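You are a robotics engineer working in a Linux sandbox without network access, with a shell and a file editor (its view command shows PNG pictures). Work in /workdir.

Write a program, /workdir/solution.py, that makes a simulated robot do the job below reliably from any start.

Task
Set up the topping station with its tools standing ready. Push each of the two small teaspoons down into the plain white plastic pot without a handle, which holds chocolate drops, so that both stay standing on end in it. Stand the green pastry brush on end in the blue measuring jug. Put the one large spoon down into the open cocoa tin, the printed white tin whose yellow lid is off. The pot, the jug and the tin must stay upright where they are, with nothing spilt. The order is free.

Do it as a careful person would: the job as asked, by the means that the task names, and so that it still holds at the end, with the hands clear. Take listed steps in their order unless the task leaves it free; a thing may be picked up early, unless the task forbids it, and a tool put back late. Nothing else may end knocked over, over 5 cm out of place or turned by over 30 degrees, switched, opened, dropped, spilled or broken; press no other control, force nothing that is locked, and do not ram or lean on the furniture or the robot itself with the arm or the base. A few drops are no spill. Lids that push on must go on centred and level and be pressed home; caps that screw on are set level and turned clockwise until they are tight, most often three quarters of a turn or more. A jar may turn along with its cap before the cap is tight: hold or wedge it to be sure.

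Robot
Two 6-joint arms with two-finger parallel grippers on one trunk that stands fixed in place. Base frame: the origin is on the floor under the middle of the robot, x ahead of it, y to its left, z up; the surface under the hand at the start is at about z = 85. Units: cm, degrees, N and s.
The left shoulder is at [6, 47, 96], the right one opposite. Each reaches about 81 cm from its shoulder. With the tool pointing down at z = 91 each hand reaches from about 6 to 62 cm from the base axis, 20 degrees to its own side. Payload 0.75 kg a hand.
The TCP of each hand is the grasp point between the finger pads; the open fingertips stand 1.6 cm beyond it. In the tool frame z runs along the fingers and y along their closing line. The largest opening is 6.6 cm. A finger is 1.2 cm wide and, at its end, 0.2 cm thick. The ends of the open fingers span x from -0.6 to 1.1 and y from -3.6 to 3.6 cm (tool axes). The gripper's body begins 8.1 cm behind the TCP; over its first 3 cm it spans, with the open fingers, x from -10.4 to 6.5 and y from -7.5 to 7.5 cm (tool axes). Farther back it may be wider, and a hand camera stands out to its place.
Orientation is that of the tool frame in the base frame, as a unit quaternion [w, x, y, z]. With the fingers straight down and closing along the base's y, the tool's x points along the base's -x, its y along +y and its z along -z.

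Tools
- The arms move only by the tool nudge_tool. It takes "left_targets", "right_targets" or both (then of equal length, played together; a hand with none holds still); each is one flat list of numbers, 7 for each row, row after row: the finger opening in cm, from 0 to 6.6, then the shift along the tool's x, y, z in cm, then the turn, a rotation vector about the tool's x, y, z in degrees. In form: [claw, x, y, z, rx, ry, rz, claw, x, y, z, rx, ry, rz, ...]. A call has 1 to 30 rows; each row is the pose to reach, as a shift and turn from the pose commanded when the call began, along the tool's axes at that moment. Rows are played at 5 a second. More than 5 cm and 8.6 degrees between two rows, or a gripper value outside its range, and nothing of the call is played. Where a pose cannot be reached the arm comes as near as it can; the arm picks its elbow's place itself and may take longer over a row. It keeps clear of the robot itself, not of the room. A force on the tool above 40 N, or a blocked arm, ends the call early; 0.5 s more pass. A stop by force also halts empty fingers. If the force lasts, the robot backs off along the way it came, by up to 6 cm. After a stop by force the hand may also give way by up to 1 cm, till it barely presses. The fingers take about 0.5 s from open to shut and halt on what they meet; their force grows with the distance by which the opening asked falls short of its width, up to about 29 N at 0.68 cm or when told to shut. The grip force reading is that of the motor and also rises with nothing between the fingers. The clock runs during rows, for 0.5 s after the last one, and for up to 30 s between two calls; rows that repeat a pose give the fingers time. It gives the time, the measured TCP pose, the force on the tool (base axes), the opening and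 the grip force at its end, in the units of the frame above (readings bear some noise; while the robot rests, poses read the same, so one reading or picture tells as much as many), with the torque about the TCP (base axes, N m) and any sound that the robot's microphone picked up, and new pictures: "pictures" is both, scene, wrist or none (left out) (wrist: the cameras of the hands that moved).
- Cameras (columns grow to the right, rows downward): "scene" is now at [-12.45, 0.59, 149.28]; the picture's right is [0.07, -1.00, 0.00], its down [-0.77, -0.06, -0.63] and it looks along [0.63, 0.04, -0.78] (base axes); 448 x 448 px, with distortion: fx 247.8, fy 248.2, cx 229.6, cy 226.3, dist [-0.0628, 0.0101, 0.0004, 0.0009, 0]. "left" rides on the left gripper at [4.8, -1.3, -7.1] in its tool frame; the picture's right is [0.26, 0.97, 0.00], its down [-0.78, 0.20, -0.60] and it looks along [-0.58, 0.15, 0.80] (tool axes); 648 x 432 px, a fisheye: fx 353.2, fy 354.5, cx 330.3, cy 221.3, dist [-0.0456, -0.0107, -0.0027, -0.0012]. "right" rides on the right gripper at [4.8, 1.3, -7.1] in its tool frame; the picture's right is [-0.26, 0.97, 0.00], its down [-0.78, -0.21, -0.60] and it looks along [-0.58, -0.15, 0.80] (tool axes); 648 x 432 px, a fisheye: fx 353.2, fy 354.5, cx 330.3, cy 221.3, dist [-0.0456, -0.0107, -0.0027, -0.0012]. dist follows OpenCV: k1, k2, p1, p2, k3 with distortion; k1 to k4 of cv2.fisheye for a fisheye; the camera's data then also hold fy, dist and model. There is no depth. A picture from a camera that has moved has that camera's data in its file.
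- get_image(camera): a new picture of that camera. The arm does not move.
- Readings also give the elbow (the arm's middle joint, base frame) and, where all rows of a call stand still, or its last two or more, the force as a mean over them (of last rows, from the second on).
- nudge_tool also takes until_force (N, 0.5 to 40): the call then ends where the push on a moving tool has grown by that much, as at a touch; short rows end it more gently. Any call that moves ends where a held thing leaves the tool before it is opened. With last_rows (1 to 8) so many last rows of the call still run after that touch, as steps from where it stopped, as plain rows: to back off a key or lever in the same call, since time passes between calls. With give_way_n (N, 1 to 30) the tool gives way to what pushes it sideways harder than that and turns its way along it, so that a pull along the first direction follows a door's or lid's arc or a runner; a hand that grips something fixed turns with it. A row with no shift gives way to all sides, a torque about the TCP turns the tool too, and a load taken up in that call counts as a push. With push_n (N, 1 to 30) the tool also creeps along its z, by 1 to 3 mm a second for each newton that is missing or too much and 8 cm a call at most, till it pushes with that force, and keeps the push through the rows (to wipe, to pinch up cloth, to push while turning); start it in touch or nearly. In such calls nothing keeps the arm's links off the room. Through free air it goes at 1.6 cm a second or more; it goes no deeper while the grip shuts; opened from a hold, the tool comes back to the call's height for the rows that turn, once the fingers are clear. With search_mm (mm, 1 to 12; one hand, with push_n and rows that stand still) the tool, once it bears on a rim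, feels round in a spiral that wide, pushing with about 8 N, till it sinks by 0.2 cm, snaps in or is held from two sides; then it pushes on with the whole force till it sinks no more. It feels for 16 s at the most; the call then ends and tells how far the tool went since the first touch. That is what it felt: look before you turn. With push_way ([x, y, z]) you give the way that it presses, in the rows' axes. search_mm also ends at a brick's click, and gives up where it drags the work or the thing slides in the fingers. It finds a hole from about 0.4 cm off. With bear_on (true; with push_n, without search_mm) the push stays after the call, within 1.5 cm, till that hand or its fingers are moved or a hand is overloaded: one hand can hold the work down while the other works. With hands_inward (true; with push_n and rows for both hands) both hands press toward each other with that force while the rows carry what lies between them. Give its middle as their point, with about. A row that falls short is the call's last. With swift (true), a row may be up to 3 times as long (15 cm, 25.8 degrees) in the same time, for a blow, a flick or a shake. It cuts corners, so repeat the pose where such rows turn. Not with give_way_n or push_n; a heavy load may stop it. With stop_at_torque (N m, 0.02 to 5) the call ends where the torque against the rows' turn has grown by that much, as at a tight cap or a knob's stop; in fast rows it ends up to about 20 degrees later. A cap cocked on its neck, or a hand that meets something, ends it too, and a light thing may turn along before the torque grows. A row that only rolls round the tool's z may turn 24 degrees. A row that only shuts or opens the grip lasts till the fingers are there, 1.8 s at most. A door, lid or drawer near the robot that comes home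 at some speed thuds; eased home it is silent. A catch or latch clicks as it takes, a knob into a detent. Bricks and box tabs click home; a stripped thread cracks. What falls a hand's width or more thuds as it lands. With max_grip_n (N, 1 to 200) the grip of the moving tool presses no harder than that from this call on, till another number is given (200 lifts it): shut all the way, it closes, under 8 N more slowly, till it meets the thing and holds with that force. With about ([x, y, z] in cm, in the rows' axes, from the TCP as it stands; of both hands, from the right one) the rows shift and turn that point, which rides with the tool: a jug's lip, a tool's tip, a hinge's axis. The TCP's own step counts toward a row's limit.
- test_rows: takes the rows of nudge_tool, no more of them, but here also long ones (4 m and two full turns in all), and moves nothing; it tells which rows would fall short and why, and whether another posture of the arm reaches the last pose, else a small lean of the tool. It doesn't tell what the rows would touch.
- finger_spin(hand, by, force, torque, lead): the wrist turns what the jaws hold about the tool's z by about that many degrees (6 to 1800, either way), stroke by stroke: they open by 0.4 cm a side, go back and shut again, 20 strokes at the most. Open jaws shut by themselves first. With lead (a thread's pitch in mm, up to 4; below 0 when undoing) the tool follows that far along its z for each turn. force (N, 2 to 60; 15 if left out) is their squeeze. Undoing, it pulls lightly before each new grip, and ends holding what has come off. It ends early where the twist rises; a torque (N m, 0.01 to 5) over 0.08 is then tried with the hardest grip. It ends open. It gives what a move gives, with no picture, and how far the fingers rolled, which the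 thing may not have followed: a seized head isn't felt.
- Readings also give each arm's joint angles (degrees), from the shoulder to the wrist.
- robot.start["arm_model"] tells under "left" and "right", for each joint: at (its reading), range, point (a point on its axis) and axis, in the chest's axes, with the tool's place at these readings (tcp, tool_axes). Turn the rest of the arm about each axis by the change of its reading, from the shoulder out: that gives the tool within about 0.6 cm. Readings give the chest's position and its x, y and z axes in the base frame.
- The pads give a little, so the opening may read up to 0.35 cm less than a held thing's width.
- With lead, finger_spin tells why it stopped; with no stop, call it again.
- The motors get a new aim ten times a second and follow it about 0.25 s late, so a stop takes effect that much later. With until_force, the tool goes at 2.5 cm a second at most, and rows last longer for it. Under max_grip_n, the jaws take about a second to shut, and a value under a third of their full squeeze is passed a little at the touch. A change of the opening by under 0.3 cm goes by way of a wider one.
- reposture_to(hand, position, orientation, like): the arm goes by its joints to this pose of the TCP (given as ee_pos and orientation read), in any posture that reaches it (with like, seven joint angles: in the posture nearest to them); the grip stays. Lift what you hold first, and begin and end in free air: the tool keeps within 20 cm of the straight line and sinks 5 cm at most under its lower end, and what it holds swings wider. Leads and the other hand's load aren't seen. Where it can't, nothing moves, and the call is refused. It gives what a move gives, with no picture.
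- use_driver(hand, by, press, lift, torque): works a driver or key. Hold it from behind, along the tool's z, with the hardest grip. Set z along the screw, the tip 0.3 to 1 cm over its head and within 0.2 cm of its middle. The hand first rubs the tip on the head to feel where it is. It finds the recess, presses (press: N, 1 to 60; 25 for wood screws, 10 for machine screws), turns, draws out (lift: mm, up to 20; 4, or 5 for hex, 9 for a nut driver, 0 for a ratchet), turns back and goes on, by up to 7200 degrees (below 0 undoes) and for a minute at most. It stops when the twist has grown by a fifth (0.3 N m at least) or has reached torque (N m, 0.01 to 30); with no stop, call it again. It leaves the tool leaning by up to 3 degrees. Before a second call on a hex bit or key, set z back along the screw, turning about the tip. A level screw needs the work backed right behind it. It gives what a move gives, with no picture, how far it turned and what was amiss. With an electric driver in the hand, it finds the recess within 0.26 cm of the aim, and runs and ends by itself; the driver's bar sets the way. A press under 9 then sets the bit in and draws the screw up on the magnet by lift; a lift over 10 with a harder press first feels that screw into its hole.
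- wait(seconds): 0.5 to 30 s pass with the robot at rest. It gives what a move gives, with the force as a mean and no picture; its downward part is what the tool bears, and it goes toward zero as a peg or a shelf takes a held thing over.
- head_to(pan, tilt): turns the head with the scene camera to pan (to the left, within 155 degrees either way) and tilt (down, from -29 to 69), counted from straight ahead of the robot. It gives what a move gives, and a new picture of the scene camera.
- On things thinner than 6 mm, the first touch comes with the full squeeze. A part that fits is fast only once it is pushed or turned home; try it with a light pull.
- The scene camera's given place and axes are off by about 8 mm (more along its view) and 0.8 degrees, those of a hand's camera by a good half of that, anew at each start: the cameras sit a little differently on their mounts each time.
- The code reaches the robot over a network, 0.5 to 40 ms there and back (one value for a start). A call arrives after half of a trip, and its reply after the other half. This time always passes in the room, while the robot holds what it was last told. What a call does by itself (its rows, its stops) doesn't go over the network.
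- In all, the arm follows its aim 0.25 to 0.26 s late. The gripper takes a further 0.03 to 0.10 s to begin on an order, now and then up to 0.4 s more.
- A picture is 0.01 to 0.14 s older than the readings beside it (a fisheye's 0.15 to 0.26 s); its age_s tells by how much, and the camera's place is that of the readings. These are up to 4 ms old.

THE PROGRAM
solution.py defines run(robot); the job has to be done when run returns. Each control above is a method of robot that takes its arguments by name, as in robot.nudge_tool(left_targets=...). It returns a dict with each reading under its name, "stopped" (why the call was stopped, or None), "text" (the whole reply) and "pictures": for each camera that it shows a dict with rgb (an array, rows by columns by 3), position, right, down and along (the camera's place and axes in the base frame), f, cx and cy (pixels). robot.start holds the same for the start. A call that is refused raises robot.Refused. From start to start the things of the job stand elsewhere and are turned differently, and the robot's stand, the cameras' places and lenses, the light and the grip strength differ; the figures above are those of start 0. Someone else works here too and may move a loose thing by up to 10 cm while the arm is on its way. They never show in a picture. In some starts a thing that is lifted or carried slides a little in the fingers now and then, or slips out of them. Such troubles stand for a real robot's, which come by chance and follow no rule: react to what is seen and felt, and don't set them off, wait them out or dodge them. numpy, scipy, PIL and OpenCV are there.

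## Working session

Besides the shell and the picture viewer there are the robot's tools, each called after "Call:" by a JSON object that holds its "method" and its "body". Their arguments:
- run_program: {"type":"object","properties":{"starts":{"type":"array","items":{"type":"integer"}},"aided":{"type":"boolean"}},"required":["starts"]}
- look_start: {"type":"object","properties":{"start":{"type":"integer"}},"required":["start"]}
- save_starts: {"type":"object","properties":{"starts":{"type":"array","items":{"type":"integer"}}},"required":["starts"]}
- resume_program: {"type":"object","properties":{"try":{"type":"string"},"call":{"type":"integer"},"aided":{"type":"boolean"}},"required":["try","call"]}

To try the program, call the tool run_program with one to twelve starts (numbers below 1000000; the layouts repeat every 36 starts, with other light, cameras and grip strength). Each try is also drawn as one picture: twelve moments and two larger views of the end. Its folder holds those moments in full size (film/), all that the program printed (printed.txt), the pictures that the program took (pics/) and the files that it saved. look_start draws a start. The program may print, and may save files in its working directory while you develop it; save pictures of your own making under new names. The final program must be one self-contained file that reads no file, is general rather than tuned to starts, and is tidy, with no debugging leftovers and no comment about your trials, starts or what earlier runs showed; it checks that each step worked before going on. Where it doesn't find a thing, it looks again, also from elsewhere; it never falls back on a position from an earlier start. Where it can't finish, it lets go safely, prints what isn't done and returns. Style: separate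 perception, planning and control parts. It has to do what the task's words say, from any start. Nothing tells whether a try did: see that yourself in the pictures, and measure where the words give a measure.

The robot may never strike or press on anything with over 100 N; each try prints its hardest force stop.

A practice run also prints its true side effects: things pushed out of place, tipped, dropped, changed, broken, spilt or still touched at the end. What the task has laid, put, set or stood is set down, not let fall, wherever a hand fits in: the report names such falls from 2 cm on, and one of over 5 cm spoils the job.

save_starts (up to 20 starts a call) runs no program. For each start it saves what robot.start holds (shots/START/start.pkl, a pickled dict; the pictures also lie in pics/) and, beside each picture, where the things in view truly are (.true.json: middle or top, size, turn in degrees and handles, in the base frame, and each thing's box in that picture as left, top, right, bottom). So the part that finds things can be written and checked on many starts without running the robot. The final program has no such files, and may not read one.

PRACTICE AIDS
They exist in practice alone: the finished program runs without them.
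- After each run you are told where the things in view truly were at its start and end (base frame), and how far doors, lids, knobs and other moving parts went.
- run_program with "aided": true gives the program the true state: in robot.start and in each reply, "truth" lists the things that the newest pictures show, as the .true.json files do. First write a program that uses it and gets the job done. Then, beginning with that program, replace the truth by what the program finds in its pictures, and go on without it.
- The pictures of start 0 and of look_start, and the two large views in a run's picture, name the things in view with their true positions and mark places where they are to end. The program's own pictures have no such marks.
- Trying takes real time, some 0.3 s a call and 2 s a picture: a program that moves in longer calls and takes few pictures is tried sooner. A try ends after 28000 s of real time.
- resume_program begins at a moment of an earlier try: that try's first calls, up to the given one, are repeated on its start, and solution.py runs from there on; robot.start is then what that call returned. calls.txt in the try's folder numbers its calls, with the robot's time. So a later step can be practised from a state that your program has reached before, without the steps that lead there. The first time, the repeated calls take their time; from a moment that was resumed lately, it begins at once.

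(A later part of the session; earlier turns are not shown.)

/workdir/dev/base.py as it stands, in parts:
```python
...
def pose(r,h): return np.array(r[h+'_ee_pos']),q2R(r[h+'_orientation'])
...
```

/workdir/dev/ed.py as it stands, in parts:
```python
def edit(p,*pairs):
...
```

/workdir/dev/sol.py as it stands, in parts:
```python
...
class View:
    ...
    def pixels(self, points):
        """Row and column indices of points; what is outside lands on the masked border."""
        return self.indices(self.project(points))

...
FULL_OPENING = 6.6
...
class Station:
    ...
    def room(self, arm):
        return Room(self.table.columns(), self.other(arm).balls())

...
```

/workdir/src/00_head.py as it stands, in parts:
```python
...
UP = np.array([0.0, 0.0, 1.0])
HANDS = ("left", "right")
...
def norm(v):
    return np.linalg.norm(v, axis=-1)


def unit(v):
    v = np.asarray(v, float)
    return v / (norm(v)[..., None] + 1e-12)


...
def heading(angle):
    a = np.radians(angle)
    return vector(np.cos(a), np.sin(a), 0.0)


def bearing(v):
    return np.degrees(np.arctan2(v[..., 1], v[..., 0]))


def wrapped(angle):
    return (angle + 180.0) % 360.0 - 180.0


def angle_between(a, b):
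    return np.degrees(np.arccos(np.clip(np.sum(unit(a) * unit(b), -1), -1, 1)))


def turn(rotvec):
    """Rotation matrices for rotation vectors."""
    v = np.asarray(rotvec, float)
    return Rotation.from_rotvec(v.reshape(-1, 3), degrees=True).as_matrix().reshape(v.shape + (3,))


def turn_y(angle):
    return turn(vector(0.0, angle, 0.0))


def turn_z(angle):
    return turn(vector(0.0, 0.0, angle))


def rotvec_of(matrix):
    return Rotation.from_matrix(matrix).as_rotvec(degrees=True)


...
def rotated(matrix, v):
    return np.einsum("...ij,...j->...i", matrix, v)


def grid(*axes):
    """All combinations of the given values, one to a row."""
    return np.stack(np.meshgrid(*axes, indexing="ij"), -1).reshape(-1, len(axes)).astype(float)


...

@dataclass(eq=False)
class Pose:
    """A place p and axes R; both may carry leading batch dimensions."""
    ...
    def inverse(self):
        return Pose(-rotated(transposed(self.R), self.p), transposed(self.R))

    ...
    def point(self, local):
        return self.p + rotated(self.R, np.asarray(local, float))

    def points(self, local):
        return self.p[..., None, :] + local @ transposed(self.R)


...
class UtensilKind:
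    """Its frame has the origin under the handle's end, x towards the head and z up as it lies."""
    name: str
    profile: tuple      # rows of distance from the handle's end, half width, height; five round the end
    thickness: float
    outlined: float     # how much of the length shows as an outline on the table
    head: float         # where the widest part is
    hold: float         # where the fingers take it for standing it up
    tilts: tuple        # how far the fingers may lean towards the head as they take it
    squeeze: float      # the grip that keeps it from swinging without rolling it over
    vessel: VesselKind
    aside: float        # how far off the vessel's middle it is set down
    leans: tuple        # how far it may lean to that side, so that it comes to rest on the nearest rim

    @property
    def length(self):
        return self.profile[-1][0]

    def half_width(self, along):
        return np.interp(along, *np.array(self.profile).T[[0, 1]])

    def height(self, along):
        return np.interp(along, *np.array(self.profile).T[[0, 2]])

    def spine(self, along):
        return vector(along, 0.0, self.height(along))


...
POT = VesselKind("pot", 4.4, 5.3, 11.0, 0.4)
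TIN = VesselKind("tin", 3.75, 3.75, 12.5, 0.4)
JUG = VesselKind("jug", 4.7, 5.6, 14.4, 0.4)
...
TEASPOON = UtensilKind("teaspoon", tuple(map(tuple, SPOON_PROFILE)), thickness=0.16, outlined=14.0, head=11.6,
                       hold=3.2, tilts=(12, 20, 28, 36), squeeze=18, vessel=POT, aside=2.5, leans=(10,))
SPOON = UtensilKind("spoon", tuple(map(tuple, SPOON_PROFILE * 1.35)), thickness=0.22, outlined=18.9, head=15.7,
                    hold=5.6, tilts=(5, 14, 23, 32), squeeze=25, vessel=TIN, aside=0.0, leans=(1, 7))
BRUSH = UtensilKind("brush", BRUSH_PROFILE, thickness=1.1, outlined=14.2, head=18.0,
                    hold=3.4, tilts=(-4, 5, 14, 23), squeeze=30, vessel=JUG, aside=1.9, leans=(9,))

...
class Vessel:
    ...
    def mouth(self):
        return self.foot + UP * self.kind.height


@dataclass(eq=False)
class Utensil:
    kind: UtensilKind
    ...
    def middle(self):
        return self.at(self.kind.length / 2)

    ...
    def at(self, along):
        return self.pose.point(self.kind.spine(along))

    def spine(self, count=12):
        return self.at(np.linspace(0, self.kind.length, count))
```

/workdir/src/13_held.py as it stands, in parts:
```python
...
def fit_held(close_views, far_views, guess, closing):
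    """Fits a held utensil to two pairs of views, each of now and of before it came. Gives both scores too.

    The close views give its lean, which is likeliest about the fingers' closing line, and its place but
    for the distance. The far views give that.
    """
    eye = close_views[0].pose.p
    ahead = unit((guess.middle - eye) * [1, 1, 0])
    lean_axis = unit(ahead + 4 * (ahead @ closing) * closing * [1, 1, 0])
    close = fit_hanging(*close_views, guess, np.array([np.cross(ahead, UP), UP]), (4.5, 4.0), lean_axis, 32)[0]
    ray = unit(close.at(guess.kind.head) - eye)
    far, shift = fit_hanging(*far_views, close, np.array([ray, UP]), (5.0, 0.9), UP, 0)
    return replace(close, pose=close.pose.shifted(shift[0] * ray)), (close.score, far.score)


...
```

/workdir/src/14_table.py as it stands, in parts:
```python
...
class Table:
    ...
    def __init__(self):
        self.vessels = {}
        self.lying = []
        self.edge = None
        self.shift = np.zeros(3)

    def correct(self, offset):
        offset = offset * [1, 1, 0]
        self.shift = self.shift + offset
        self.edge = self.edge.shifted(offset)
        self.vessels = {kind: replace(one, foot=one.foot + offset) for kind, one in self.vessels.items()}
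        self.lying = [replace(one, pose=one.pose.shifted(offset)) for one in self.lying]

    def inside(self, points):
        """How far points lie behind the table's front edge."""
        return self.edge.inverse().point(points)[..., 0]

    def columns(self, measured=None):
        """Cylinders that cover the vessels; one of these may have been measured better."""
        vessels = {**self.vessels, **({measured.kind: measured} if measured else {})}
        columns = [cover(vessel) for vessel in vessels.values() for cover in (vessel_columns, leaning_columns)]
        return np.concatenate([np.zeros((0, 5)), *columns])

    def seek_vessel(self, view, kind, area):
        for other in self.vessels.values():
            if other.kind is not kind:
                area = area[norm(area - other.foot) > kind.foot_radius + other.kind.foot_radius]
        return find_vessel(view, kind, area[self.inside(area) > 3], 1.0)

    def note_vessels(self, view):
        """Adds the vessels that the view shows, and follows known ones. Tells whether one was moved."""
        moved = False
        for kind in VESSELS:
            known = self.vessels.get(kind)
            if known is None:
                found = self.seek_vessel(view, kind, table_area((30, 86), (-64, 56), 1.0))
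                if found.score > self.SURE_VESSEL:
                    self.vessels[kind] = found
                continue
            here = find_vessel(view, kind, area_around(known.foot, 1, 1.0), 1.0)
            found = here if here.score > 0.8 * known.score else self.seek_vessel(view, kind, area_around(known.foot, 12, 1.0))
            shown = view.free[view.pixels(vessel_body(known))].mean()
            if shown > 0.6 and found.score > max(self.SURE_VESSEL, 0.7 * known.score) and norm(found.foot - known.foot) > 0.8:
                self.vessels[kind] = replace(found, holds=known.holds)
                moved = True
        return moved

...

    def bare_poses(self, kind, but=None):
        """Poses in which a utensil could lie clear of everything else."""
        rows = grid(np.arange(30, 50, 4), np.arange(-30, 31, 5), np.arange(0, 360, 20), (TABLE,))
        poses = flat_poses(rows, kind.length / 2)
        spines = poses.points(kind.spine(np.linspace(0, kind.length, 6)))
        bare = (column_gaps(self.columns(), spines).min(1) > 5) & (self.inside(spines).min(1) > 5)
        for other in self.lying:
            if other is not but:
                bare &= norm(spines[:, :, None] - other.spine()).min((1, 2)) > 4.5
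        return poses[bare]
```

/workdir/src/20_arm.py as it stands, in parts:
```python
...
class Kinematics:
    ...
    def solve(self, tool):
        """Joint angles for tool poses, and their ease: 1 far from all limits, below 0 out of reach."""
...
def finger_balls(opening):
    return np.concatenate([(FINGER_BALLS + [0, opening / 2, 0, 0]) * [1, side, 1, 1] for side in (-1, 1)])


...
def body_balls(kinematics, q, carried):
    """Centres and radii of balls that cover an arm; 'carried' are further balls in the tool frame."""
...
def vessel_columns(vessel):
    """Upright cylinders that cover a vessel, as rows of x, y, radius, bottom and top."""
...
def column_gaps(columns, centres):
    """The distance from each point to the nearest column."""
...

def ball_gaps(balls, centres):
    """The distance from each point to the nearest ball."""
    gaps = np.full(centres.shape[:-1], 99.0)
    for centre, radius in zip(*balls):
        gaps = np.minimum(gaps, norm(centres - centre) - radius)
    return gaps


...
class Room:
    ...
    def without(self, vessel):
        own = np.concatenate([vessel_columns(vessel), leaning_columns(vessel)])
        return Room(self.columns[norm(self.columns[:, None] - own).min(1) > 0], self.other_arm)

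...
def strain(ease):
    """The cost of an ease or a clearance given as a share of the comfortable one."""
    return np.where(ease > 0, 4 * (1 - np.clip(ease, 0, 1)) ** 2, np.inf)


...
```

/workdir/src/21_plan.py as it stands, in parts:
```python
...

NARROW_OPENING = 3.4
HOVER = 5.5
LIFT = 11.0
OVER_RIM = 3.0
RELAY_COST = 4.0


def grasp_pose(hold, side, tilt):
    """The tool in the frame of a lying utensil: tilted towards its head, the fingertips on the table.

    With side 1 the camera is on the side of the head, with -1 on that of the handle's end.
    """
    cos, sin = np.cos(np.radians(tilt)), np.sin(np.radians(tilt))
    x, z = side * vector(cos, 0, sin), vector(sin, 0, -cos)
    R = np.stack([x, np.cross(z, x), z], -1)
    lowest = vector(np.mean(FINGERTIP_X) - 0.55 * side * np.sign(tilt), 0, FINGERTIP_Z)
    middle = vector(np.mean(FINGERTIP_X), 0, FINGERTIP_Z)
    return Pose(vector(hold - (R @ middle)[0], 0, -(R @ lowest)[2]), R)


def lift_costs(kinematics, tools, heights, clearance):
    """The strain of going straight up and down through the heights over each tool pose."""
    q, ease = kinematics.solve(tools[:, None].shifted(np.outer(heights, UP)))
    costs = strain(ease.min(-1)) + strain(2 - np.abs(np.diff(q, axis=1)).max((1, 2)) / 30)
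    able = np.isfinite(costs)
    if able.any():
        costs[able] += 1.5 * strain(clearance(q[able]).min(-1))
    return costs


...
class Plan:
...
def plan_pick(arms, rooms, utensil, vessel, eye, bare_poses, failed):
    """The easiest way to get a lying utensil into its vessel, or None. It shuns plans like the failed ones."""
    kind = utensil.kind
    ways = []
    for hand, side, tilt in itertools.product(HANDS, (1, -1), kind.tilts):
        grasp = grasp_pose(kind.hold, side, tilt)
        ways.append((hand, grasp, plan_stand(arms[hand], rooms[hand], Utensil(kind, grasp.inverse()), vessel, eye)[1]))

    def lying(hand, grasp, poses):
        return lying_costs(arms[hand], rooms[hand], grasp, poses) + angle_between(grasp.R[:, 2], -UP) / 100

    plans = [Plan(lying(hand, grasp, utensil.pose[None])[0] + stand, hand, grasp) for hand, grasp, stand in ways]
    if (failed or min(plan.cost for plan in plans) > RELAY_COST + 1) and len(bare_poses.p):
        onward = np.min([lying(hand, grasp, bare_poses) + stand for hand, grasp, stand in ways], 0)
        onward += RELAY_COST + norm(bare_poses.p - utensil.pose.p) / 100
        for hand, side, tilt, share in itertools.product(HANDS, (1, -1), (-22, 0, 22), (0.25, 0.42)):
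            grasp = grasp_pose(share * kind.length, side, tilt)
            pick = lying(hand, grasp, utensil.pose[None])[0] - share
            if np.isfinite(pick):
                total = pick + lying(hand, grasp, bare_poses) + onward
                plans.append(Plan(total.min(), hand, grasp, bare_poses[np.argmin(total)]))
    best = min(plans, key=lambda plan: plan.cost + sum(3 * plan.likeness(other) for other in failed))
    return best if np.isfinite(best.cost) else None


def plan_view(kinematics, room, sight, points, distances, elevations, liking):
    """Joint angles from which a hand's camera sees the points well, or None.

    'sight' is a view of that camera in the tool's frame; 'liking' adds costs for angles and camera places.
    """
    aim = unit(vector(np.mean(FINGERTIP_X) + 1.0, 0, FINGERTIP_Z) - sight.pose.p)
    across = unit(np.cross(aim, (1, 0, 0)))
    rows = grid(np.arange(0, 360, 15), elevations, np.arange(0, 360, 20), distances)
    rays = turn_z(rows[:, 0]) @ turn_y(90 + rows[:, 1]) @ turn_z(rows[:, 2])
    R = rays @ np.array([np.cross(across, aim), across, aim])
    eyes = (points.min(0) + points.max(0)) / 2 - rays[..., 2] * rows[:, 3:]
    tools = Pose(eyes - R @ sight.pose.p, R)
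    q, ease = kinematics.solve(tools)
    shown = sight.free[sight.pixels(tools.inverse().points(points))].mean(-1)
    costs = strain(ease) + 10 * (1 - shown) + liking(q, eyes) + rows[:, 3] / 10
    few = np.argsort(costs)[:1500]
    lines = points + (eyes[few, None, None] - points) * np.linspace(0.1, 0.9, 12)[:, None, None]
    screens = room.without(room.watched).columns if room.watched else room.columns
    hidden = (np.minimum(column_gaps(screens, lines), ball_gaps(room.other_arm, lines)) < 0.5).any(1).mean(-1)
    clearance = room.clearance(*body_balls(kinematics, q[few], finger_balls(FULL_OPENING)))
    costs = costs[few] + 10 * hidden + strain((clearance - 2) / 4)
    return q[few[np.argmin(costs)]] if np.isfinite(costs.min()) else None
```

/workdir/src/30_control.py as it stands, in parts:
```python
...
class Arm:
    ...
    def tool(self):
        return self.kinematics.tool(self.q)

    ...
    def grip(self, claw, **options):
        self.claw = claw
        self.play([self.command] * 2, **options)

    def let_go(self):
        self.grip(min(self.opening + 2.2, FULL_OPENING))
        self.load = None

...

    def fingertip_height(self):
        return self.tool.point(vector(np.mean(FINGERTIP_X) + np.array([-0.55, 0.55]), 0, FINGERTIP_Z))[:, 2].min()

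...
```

```bash
cd /workdir; cat dev/logger.py dev/tools.py dev/build.sh dev/ed.py dev/t_log.py dev/t6.py dev/t_scene.py dev/t_plan.py
```

```text
import pickle as _pk, traceback as _tb, time as _time
np.set_printoptions(precision=1,suppress=True,linewidth=200)
def freeze(x):
    if isinstance(x,View): return ('@View',{k:freeze(v) for k,v in x.__dict__.items() if k in('pose','focal','centre','dist','fisheye','blur')},cv2.imencode('.png',x.free)[1],x.src,x.zoom)
    if isinstance(x,(VesselKind,UtensilKind)): return ('@Kind',x.name)
    if isinstance(x,(Pose,Vessel,Utensil,Table,Plan,Room)): return ('@Obj',type(x).__name__,{k:freeze(v) for k,v in x.__dict__.items()})
    if isinstance(x,dict): return ('@Dict',[(freeze(k),freeze(v)) for k,v in x.items()])
    if isinstance(x,(list,tuple)): return type(x)(freeze(v) for v in x)
    if isinstance(x,np.ndarray): return x.copy()
    if isinstance(x,(int,float,str,bool,type(None),np.generic)): return x
    return None
_vinit=View.__init__
def _vi(s,picture,zoom=1): _vinit(s,picture,zoom); s.src=picture; s.zoom=zoom
View.__init__=_vi
class Logged:
    def __init__(s,robot): s.robot=robot; s.start=robot.start; s.Refused=robot.Refused; s.log=[('start',{},robot.start)]; s.notes=[]; s.lines=[]; s.truth=None
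    def __getattr__(s,n):
        def f(**k):
            r=getattr(s.robot,n)(**k); s.log.append((n,k,{a:b for a,b in r.items()})); s.truth=r.get('truth',s.truth) if r.get('pictures') else s.truth; return r
        return f
    def save(s): _pk.dump(dict(log=s.log,notes=s.notes),open('log.pkl','wb')); open('trace.txt','w').write('\n'.join(s.lines)+'\n')
_run=run
def run(robot):
    R=Logged(robot)
    def say(t): R.lines.append(f'[{len(R.log)-1}] {t}')
    def spy(owner,name,show,keep=True):
        f=getattr(owner,name) if owner else globals()[name]
        def g(*a,**k):
            pre=freeze(a) if keep else None; r=f(*a,**k)
            if keep: R.notes.append((name,len(R.log)-1,pre,freeze(r),R.truth))
            t=show(r,*a,**k)
            if t: say(t)
            return r
        setattr(owner,name,g) if owner else globals().__setitem__(name,g)
    def tr(names): return ' '.join(f"{t['name'][:9]}{t['centre']}t{t['tilt']}" for t in R.truth or () if t['name'] in names and t['centre'][2]>87)
    def rel(kind):
        T=R.truth or (); v=[t for t in T if t['name'].endswith(kind.vessel.name)]; u=[t for t in T if t['name'].split()[-1]==kind.name and t['centre'][2]>88]
        if not(v and u): return None,None
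        u=max(u,key=lambda t:t['centre'][2]); foot=np.array([*v[0]['centre'][:2],85])-(1.5*heading(v[0]['yaw']) if kind is BRUSH else 0)
        return np.array(u['centre'])-foot,u['tilt']
    spy(None,'refit_handle',lambda r,v,g,p,reach: f"   handle {r.score:.2f} {r.at(p)-g.at(p)} {wrapped(r.yaw-g.yaw):.0f} z{g.pose.p[2]:.1f}")
    spy(None,'align_view',lambda r,v,ves,reach: f"   align {r:.2f}")
    spy(None,'fit_held',lambda r,pairs,g: f"   held {r[1][0]:.2f} {r[1][1]:.2f} off {r[0].at(2)-g.at(2)} rot {rotvec_of(r[0].pose.R@g.pose.R.T)[:2]}")
    def meas(r,s):
        t,tilt=rel(s.kind); u=Utensil(s.kind,s.arm.tool@s.arm.load.pose); m=u.pose.point([s.kind.length/2,0,0.5*s.kind.height(s.kind.head)+0.1])-s.vessel.foot
        return f"   belief {m} tilt {90-angle_between(u.pose.R[:,0],-UP):.0f}"+(f" ERR {m-t} true tilt {tilt}" if t is not None else '')
    spy(Insertion,'measure',meas,False)
    spy(None,'fit_standing',lambda r,v,b,ves,g: f"   standing {r.score:.2f} tilt {90-angle_between(r.pose.R[:,0],-UP):.0f} placed {g.middle-ves.foot} true {rel(g.kind)}")
    spy(Table,'utensils_in',lambda r,s,v,k,a: ('   wrist ' if v.fisheye else ' scene ')+' '.join(f'{u.kind.name[0]}{u.score:.2f}({u.middle[0]:.0f},{u.middle[1]:.0f},{u.yaw:.0f})' for u in r[:6]))
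    spy(Table,'note_vessels',lambda r,s,v: (' MOVED ' if r else ' vessels ')+' '.join(f'{k.name}{x.score:.2f}{x.foot[:2]}' for k,x in s.vessels.items()) if r or len(R.log)<8 else None)
    spy(Job,'plan',lambda p,s,u: f" plan {u.kind.name} {p.hand} side {np.sign(p.grasp.R[0,0]):.0f} tilt {np.degrees(np.arcsin(p.grasp.R[0,2])):.0f} cost {p.cost:.1f} {'RELAY' if p.relay else ''}",False)
    spy(None,'plan_stand',lambda r,*a: f"   stand cost {r[1]:.1f}" if len(a)>5 and a[5] is None else None,False)
    spy(None,'take',lambda r,st,arm,u,g: f"  taken {arm.opening} hold {arm.grasp.point((0,0,1.6))[0]:.1f}",False)
    _ti=Trouble.__init__
    def ti(s,*a): _ti(s,*a); say('TROUBLE '+str(a))
    Trouble.__init__=ti
    try: _run(R)
    except Exception: print(_tb.format_exc()[-900:])
    finally: R.save()
import sys,pickle,json,time; sys.path.insert(0,'/workdir/dev')
from sol import *
from mont import mont
np.set_printoptions(precision=2,suppress=True,linewidth=200)
def draw_pts(im,view,P,col=(0,0,255),r=0):
    for u,v in view.project(np.asarray(P).reshape(-1,3)):
        if abs(u)<3000 and abs(v)<3000: cv2.circle(im,(int(round(u)),int(round(v))),r,col,-1)
def bgr(view,gamma=0.75,mask=False):
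    im=(255*(view.rgb[...,::-1]/255.)**gamma).astype(np.uint8)
    if mask: im[view.free==0]=(im[view.free==0]*0.6+[60,0,60]).astype(np.uint8)
    return np.ascontiguousarray(im)
def draw_ut(im,view,u,col=(0,0,255),r=0): draw_pts(im,view,u.pose.points(flat_outline(u.kind,1)[0]),col,r)
def draw_ves(im,view,v,col=(0,0,255),r=0):
    ray=view.pose.p-v.foot; P,_=vessel_outline(v.kind,norm(ray[:2]),90-angle_between(ray,UP)); draw_pts(im,view,vessel_frames(view,v.foot).points(P),col,r)
def truth_things(T):
    U=[];V={}
    for t in T:
        c=np.array(t['centre'],float); n=t['name']
        k={'teaspoon':TEASPOON,'spoon':SPOON,'pastry brush':BRUSH}.get(n)
        if k and not (k is BRUSH and c[0]>54):
            R=turn_z(t['yaw']); U.append(Utensil(k,Pose(np.array([*c[:2],85])-R[:,0]*k.length/2,R)))
        k={'cocoa tin':TIN,'chocolate drop pot':POT,'measuring jug':JUG}.get(n)
        if k: V[k]=Vessel(k,np.array([*c[:2],85])-(1.5*heading(t['yaw']) if k is JUG else 0),handle_bearings=(t['yaw'],) if k is JUG else ())
    return U,V
def shot(s):
    st=pickle.load(open(f'/workdir/shots/{s}/start.pkl','rb')); T={}
    for c in('scene','left','right'):
        for t in json.load(open(f'/workdir/shots/{s}/pics/000_{c}.true.json'))['things']: T[(t['name'],tuple(t['centre']))]=t
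    return st,*truth_things(T.values())
def tool_of(r,h):
    q=r[h+'_orientation']; return Pose(np.array(r[h+'_ee_pos']),Rotation.from_quat([*q[1:],q[0]]).as_matrix())
import sol as _sol, glob
def thaw(x):
    if isinstance(x,tuple) and x and isinstance(x[0],str) and x[0][:1]=='@':
        if x[0]=='@Kind': return {k.name:k for k in (POT,TIN,JUG,TEASPOON,SPOON,BRUSH)}[x[1]]
        if x[0]=='@Dict': return {thaw(k):thaw(v) for k,v in x[1]}
        if x[0]=='@View':
            v=View(x[3],x[4]); v.__dict__.update({k:thaw(a) for k,a in x[1].items()}); v.free=cv2.imdecode(x[2],0); return v
        o=object.__new__(getattr(_sol,x[1])); o.__dict__.update({k:thaw(v) for k,v in x[2].items()}); return o
    if isinstance(x,(list,tuple)): return type(x)(thaw(v) for v in x)
    return x
def notes(run,name=None,at=None):
    for d in sorted(glob.glob(f'/workdir/runs/{run}')):
        try: L=pickle.load(open(d+'/log.pkl','rb'))
        except FileNotFoundError: continue
        for n,i,a,r,t in L['notes']:
            if (name is None or n==name) and (at is None or i in at): yield d.split('/')[-1]+f':{i}',thaw(a),thaw(r),t
def crop(im,view,P,w,h,z=1):
    c=view.project(np.asarray(P)).astype(int); x=int(np.clip(c[0]-w//2,0,im.shape[1]-w)); y=int(np.clip(c[1]-h//2,0,im.shape[0]-h))
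    return cv2.resize(im[y:y+h,x:x+w],None,fx=z,fy=z,interpolation=cv2.INTER_CUBIC)
def _job(a):
    d,name,f,every=a; out=[]
    for j,x in enumerate(notes(d,name)):
        if j%every==0:
            r=f(*x)
            if r is not None: out.append(r)
    return out
def pmap(f,run,name,every=1):
    from multiprocessing import Pool
    ds=[d.split('/')[-1] for r in run.split() for d in sorted(glob.glob(f'/workdir/runs/{r}'))]
    cv2.setNumThreads(1)
    with Pool(2,maxtasksperchild=1) as p: return [x for o in p.map(_job,[(d,name,f,every) for d in ds],1) for x in o]
def readings(L,i):
    rd={}
    for n,k,r in L[max(0,i-12):i+1]: rd.update(r)
    return rd
#!/bin/bash
# build.sh [extra dev file]
cd /workdir; cat src/*.py $1 > solution.py; cat src/*.py > dev/sol.py
def edit(p,*pairs):
    p='/workdir/'+p; s=open(p).read()
    for a,b in pairs:
        if isinstance(a,tuple):
            i=s.index(a[0]); j=s.index(a[1],i) if a[1] else len(s); s=s[:i]+b+s[j:]
        else:
            assert a in s,(p,a); s=s.replace(a,b)
    open(p,'w').write(s)
from tools import *
# t_log.py run hand from to
L=pickle.load(open(f'/workdir/runs/{sys.argv[1]}/log.pkl','rb'))['log']; h=sys.argv[2]
for i in range(int(sys.argv[3]),int(sys.argv[4])+1):
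    n,k,r=L[i]
    if n=='nudge_tool': print(i,len(list(k.values())[0])//7,'claw',list(k.values())[0][0],r[h+'_ee_pos'],r[h+'_opening'],r[h+'_grasp_force'],r[h+'_force'],(r['stopped'] or '')[:50],r.get('sound',''))
from tools import *
from multiprocessing import Pool
def job(run):
    L=pickle.load(open(f'/workdir/runs/{run}/log.pkl','rb'))['log']; out=[]; ves=None; last=-99
    for tag,a,r,T in notes(run):
        if len(a)==3 and isinstance(a[1],Vessel) and isinstance(a[0],View): ves=a[1]; continue
        if not(len(a)==2 and isinstance(a[0],list)): continue
        pairs,g=a; i=int(tag.split(':')[1]); first=i-last>12; last=i
        rd=readings(L,i); h=min(HANDS,key=lambda h:rd[h+'_opening']); tool=tool_of(rd,h); kind=g.kind
        u=[t for t in T if t['name'].split()[-1]==kind.name and t['centre'][2]>100]; v=[t for t in T if t['name'].endswith(kind.vessel.name)]
        if not(u and v): continue
        true=np.array(u[0]['centre'])-(np.array([*v[0]['centre'][:2],85])-(1.5*heading(v[0]['yaw']) if kind is BRUSH else 0))
        flipped=rd[h+'_opening']<0.3
        gs=[g]
        if flipped:
            c=kind.spine(kind.hold); R=turn((180,0,0)); gs.append(Utensil(kind,g.pose@Pose(c-R@c,R)))
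        t0=time.time(); s,sc=max((fit_held(pairs[0],pairs[1],x,tool.R[:,1]) for x in gs),key=lambda f:sum(f[1])); dt=time.time()-t0
        mid=[kind.length/2,0,0.7*(1.35 if kind is SPOON else 1) if kind is not BRUSH else 0.55]
        e=s.pose.point(mid)-ves.foot-true; eo=r[0].pose.point(mid)-ves.foot-true
        ims=[]
        for vw,b in pairs:
            w=min(int(24*vw.scale_at(g.middle)),430); dm=cv2.cvtColor((change_map(vw,b,g.middle)*255).astype(np.uint8),cv2.COLOR_GRAY2BGR)
            z=200/w; im=crop(dm,vw,g.middle,w,w,z); c=vw.project(g.middle).astype(int); o=np.array([np.clip(c[0]-w//2,0,dm.shape[1]-w),np.clip(c[1]-w//2,0,dm.shape[0]-w)])
            for p in (vw.project(s.spine(9))-o)*z: cv2.circle(im,(int(p[0]),int(p[1])),1,(0,0,255),-1)
            ims.append(im[:200,:200])
        ang=angle_between(unit((g.middle-pairs[0][0].pose.p)*[1,1,0]),tool.R[:,1]); ang=min(ang,180-ang)
        out.append((tag[9:],kind.name[0]+('F' if flipped else ' '),first,sc,e,eo,angle_between(s.pose.R[:,2],UP)-u[0]['tilt'],angle_between(g.pose.R[:,2],UP)-u[0]['tilt'],ang,dt,ims))
    return out
cv2.setNumThreads(1)
with Pool(2,maxtasksperchild=1) as p: R=[x for o in p.map(job,['010_start27','010_start0','010_start3','010_start35'],1) for x in o]
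pickle.dump(R,open('/tmp/held.pkl','wb'))
for x in R:
    if x[2]: print(x[0],x[1],'%.2f %.2f'%x[3],x[4].round(1),'old',x[5].round(1),'pitch %.0f was %.0f view %.0f'%x[6:9])
E=np.array([x[4] for x in R]); O=np.array([x[5] for x in R]); print(len(R),np.percentile(norm(E[:,:2]),[50,75,90]),np.percentile(norm(O[:,:2]),[50,75,90]),np.percentile(abs(E[:,2]),[50,90]),np.mean([x[9] for x in R]))
F=[x for x in R if x[2]][:18]
mont([i for x in F for i in x[10]],6,'m.png',labels=[x[0]+x[1] for x in F for i in x[10]])
from tools import *
ims=[]
for s in map(int,sys.argv[1:]):
    st,U,V=shot(s); t0=time.time(); view=View(st['pictures']['scene'],2); out=f'{s:2d}'
    for h in HANDS:
        K=Kinematics(st['arm_model'][h],np.array(st['chest position'])); view.hide_balls(*body_balls(K,K.angles(st[h+'_joint angles']),finger_balls(6.6)),2.0)
    T=Table(); T.edge=find_front_edge(view); out+=f' e{T.edge.p[0]:.0f}/{bearing(T.edge.R[:,0]):.0f}'; T.note_vessels(view)
    for k in VESSELS:
        shown=view.free[view.pixels(vessel_body(V[k]))].mean(); v=T.vessels.get(k)
        if v is None: out+=f' {k.name[0]}-none({shown:.1f})'; continue
        e=v.foot-V[k].foot; out+=f' {k.name[0]}{v.score:.2f}'+(f'!!({shown:.1f})' if norm(e)>5.5 else '')
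        if k is JUG and min(abs(wrapped(np.array(v.handle_bearings)-V[k].handle_bearings[0])))>15: out+='hBAD'
    t1=time.time(); out+=' |'; F=T.utensils_in(view,(TEASPOON,SPOON,BRUSH),table_area((17,66),(-60,60),0.5)); got=set()
    im=bgr(view,mask=True); draw_pts(im,view,T.edge.points(vector(0,np.arange(-50,50.),0)),(0,255,255))
    for v in T.vessels.values(): draw_ves(im,view,v)
    for u in F[:7]:
        m=min(U,key=lambda t:norm(t.middle-u.middle)); ok=m.kind is u.kind and norm(m.middle-u.middle)<4 and abs(wrapped(m.yaw-u.yaw))<10
        out+=f' {u.kind.name[0]}{u.score:.2f}'+('' if ok else f'X({u.middle[0]:.0f},{u.middle[1]:.0f})'); draw_ut(im,view,u,(0,255,0) if ok else (0,0,255))
        if ok: got.add(id(m))
    for m in U:
        if id(m) not in got: out+=f' MISS-{m.kind.name[0]}({view.free[view.pixels(m.spine())].mean():.1f})'
    print(out,f'| {time.time()-t0:.0f}s',flush=True)
    c=view.project(np.array([48,0,85])).astype(int); x0=max(c[0]-330,0); y0=max(c[1]-150,0); cv2.imwrite(f'/tmp/sc{s}.png',im[y0:y0+330,x0:x0+660])
from tools import *
PARK=np.array([0,-45,105,0,110,0.])
n=0
for s in map(int,sys.argv[1:]):
    st,U,V=shot(s); K={h:Kinematics(st['arm_model'][h],np.array(st['chest position'])) for h in HANDS}
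    cols=np.concatenate([vessel_columns(v) for v in V.values()])
    rooms={h:Room(cols,body_balls(K[o],PARK,finger_balls(6.6))) for h,o in zip(HANDS,HANDS[::-1])}
    out=f'{s:2d}'; standing=[]; t0=time.time()
    for u in sorted(U,key=lambda u:u.kind.length):
        rows=grid(np.arange(34,50,4.),np.arange(-30,31,5.),np.arange(0,360,20.),(TABLE,)); bare=flat_poses(rows,u.kind.length/2)
        sp=bare.points(u.kind.spine(np.linspace(0,u.kind.length,6))); ok=(column_gaps(cols,sp).min(1)>5)&(sp[...,0].min(1)>29)
        for o in U:
            if o is not u: ok&=norm(sp[:,:,None]-o.spine()).min((1,2))>5
        cols=np.concatenate([f(v) for v in V.values() for f in (vessel_columns,leaning_columns)])
        for r in rooms.values(): r.columns=cols
        p=plan_pick(K,rooms,u,V[u.kind.vessel],bare[ok])
        if p is None: out+=f' | {u.kind.name[0]} NONE'; continue
        tilt=np.degrees(np.arcsin(p.grasp.R[0,2])); side=int(np.sign(p.grasp.R[0,0]))
        out+=f' | {u.kind.name[0]} {p.hand[0]}{side:+d} t{tilt:2.0f} c{p.cost:4.1f} '+('RELAY' if p.relay else '     ')
        if not p.relay:
            pose,c=plan_stand(K[p.hand],rooms[p.hand],Utensil(u.kind,p.grasp.inverse()),V[u.kind.vessel]); v=V[u.kind.vessel]; v.holds+=(Utensil(u.kind,pose.shifted(-v.foot)),); out+=f'l{np.degrees(np.arcsin(-pose.R[2,2])):3.0f} s{c:4.1f}'
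        else: out+=' '*10
    print(out,f'{time.time()-t0:.1f}s',flush=True)
```

View /workdir/start0/pics/000_scene.png

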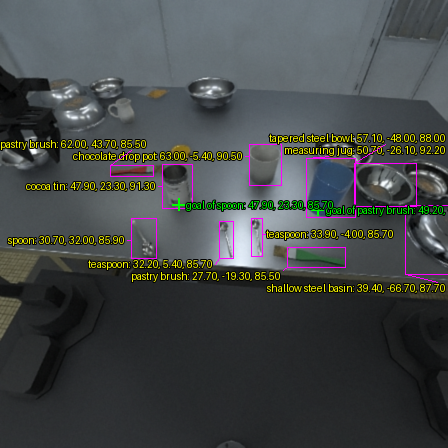

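```bash
cd /workdir; cat > /tmp/e.py <<'EOF'
import sys; sys.path.insert(0,'/workdir/dev')
from ed import edit
edit('src/00_head.py',
('''    squeeze: float      # the grip''','''    opening: float      # how wide the fingers are as they come down around it
    squeeze: float      # the grip'''),
('''hold=3.2, tilts=(12, 20, 28, 36), squeeze=18, vessel=POT, aside=2.5, leans=(10,))''','''hold=3.2, tilts=(12, 20, 28, 36), opening=3.4, squeeze=18, vessel=POT, aside=2.4, leans=(9,))'''),
('''tilts=(5, 14, 23, 32), squeeze=25, vessel=TIN, aside=0.0, leans=(1, 7))''','''tilts=(5, 14, 23, 32), opening=3.6, squeeze=25, vessel=TIN, aside=0.0, leans=(2, 8))'''),
('''squeeze=30, vessel=JUG''','''opening=5.4, squeeze=30, vessel=JUG'''),
('''        return self.at(np.linspace(0, self.kind.length, count))
''','''        return self.at(np.linspace(0, self.kind.length, count))

    def shifted(self, shift):
        return replace(self, pose=self.pose.shifted(shift))

    def rolled(self, angle):
        """The same, turned about its handle at the place where that is held."""
        before, centre, beyond = self.kind.spine(self.kind.hold + np.array([-1, 0, 1]))
        R = turn(angle * unit(beyond - before))
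        return replace(self, pose=self.pose @ Pose(centre - R @ centre, R))
'''),
('''        return self.foot + UP * self.kind.height
''','''        return self.foot + UP * self.kind.height

    def shifted(self, shift):
        return replace(self, foot=self.foot + shift)
'''))
edit('src/13_held.py',('replace(close, pose=close.pose.shifted(shift[0] * ray))','close.shifted(shift[0] * ray)'))
edit('src/14_table.py',
(('        self.shift = np.zeros(3)\n','    def inside('),'''        self.shift = np.zeros(3)
        self.weight = 0.5

    def correct(self, shift, weight):
        """Weighs in one more finding of the shift."""
        self.weight += weight
        change = (shift - self.shift) * [1, 1, 0] * weight / self.weight
        self.shift = self.shift + change
        self.edge = self.edge.shifted(change)
        self.vessels = {kind: one.shifted(change) for kind, one in self.vessels.items()}
        self.lying = [one.shifted(change) for one in self.lying]

'''),
(('    def columns(','    def seek_vessel'),'''    def columns(self, shift=0.0):
        """Cylinders that cover the vessels and what stands in them."""
        columns = [cover(vessel.shifted(shift)) for vessel in self.vessels.values()
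                   for cover in (vessel_columns, leaning_columns)]
        return np.concatenate([np.zeros((0, 5)), *columns])

'''),
('norm(found.foot - known.foot) > 0.8:','norm(found.foot - known.foot) > 1.5:'),
('def bare_poses(self, kind, but=None):','def bare_poses(self, kind):'),
('''            if other is not but:
                bare &=''','''            bare &='''))
edit('src/20_arm.py',
('''def ball_gaps(''','''def wall_gaps(vessel, centres):
    """The distance from each point to the wall of a vessel."""
    out = norm((centres - vessel.foot)[..., :2]) - vessel.kind.rim_radius + 0.1
    return np.hypot(out, np.maximum(centres[..., 2] - vessel.mouth[2], 0)) - 0.1


def ball_gaps('''))
edit('src/21_plan.py',
(('NARROW_OPENING = ','def grasp_pose'),'''HOVER = 5.5
LOW = 2.6
LIFT = 11.0
OVER_RIM = 4.5
RELEASE = 1.6
RELAY_COST = 4.0


'''),
(('def lift_costs','@dataclass\nclass Plan'),'''def end_in_view(tool):
    """How far the handle's end lies inside the hand camera's view, for a tool in a utensil's frame."""
    return 2.4 - tool.inverse().p[0]


def approach(grasp, height):
    """The tool over a grasp, drawn back so far that its camera sees the handle's end."""
    over = grasp.shifted(UP * height)
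    return over.shifted([np.clip(end_in_view(over), -5, 0), 0, 0])


def way_costs(kinematics, tools, clearance):
    """The strain of going through each row of tool poses."""
    q, ease = kinematics.solve(tools)
    costs = strain(ease.min(-1)) + strain(2 - np.abs(np.diff(q, axis=1)).max((1, 2)) / 30)
    able = np.isfinite(costs)
    if able.any():
        costs[able] += 1.5 * strain(clearance(q[able]).min(-1))
    return costs


def lying_costs(kinematics, room, kind, grasp, poses):
    """The strain of taking up, or laying down, a utensil that lies in each of the poses."""
    def clearance(q):
        return (room.clearance(*body_balls(kinematics, q, finger_balls(kind.opening)), 0) - 0.8) / 3.2

    way = [approach(grasp, HOVER), approach(grasp, LOW), grasp, grasp.shifted(UP * HOVER), grasp.shifted(UP * LIFT)]
    return way_costs(kinematics, poses[:, None] @ Pose(np.array([one.p for one in way]), grasp.R), clearance)


def standing_poses(kind, vessel):
    """Poses of a utensil with its tip on the vessel's floor, and the ways in which they lean.

    It stands off the middle and leans outwards, so that it comes to rest on the nearest rim, nearly upright.
    """
    facing, side, lean = grid(np.arange(0, 360, 12), np.arange(0, 360, 45), kind.leans).T
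    out = heading(facing + side)
    chord = angle_between(kind.spine(kind.length) - kind.spine(0), (1, 0, 0))
    R = turn(np.cross(UP, out) * lean[:, None]) @ turn_z(facing) @ turn_y(90 + chord)
    aside = kind.aside * (1 - 0.2 * np.abs(np.sin(np.radians(side))))
    tips = vessel.foot + out * aside[:, None] + UP * vessel.kind.floor
    return Pose(tips - rotated(R, kind.spine(kind.length)), R), out


def entry_shift(vessel, tip):
    """From where a tip stands in a vessel to where it is held before it goes in: over the mouth, nearly in its middle."""
    return (vessel.foot - tip) * [0.7, 0.7, 0] + UP * (vessel.kind.height + OVER_RIM)


def plan_stand(kinematics, room, load, vessel, eye, near=None):
    """The best pose in the vessel for a held utensil, and its cost.

    It should lean away from the hand; the first of the teaspoons leaves room there for the other. The hand
    should not hide it from the eye, and should rather stay near the given pose.
    """
    kind = load.kind
    poses, out = standing_poses(kind, vessel)
    tools = poses @ load.pose.inverse()
    pointing = bearing(tools.R[..., 2])
    shared = 50 * (kind is TEASPOON and not vessel.holds)
    costs = ((np.abs(wrapped(bearing(out) - pointing)) - shared) / 110) ** 2
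    costs += 3 * np.maximum(1 - np.abs(wrapped(pointing - bearing(vessel.foot - eye))) / 35, 0)
    if near is not None:
        costs += (norm(rotvec_of(near.R.T @ tools.R)) / 10) ** 2
    standing = [other.shifted(vessel.foot) for other in vessel.holds]
    for other in standing:
        apart = norm(poses.points(kind.spine(np.array([2, kind.head])))[..., None, :2] - other.spine()[:, :2])
        costs += strain((apart.min((1, 2)) - 1.8) / 2.0)
    handles = [(*point[:2], 0.9, point[2] - 1, point[2] + 0.5) for other in standing for point in other.spine()]
    narrows, around = np.reshape([*vessel_columns(vessel)[1:], *handles], (-1, 5)), room.without(vessel)

    def clearance(q):
        centres, radii = body_balls(kinematics, q, finger_balls(2 * kind.half_width(kind.hold) + RELEASE))
        tight = (np.minimum(wall_gaps(vessel, centres), column_gaps(narrows, centres)) - radii).min(-1)
        return np.minimum((around.clearance(centres, radii) - 0.8) / 3.2, (tight + 0.35) / 1.4)

    shifts = entry_shift(vessel, poses.point(kind.spine(kind.length)))[:, None] * np.linspace(0, 1, 4)[:, None]
    costs += way_costs(kinematics, tools[:, None].shifted(shifts), clearance)
    return poses[np.argmin(costs)], costs.min()


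'''),
('lying_costs(arms[hand], rooms[hand], grasp, poses)','lying_costs(arms[hand], rooms[hand], kind, grasp, poses)'),
('''for hand, side, tilt, share in itertools.product(HANDS, (1, -1), (-22, 0, 22), (0.25, 0.42)):
            grasp = grasp_pose(share * kind.length, side, tilt)
            pick = lying(hand, grasp, utensil.pose[None])[0] - share''','''for hand, side, tilt, deeper in itertools.product(HANDS, (1, -1), (-22, 0, 22), (1.0, 1.6)):
            grasp = grasp_pose(deeper * kind.hold, side, tilt)
            pick = lying(hand, grasp, utensil.pose[None])[0] - deeper / 4'''),
('''    shown = sight.free[sight.pixels(tools.inverse().points(points))].mean(-1)''','''    shown = cv2.erode(sight.free, np.ones((41, 41)))[sight.pixels(tools.inverse().points(points))].mean(-1)'''))
edit('src/30_control.py',
('self.grip(min(self.opening + 2.2, FULL_OPENING))','self.grip(min(self.opening + RELEASE, FULL_OPENING))'),
('''    def fingertip_height(self):''','''    def load_guesses(self):
        """How the utensil may lie in the fingers. A handle that reads thin has rolled on its edge, to either side."""
        load, kind = self.load, self.load.kind
        if kind is BRUSH or self.opening > 0.85 * kind.half_width(kind.hold):
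            return [load]
        return [load.rolled(angle) for angle in ((0, 180) if abs(load.pose.R[1, 2]) > 0.7 else (90, -90))]

    def fingertip_height(self):'''))
EOF
python /tmp/e.py; grep -h "handle" runs/010_*/trace.txt | grep -o "z[0-9.]*" | grep -v "z85.0" | sort | uniq -c | tr '\n' ' '
```

```text
      2 z84.3       2 z84.5       8 z84.6       7 z84.7      12 z84.8       6 z84.9      13 z85.1      12 z85.2      10 z85.3       2 z85.4       5 z85.5       4 z85.6       5 z85.7       1 z85.8       3 z86.1 
```

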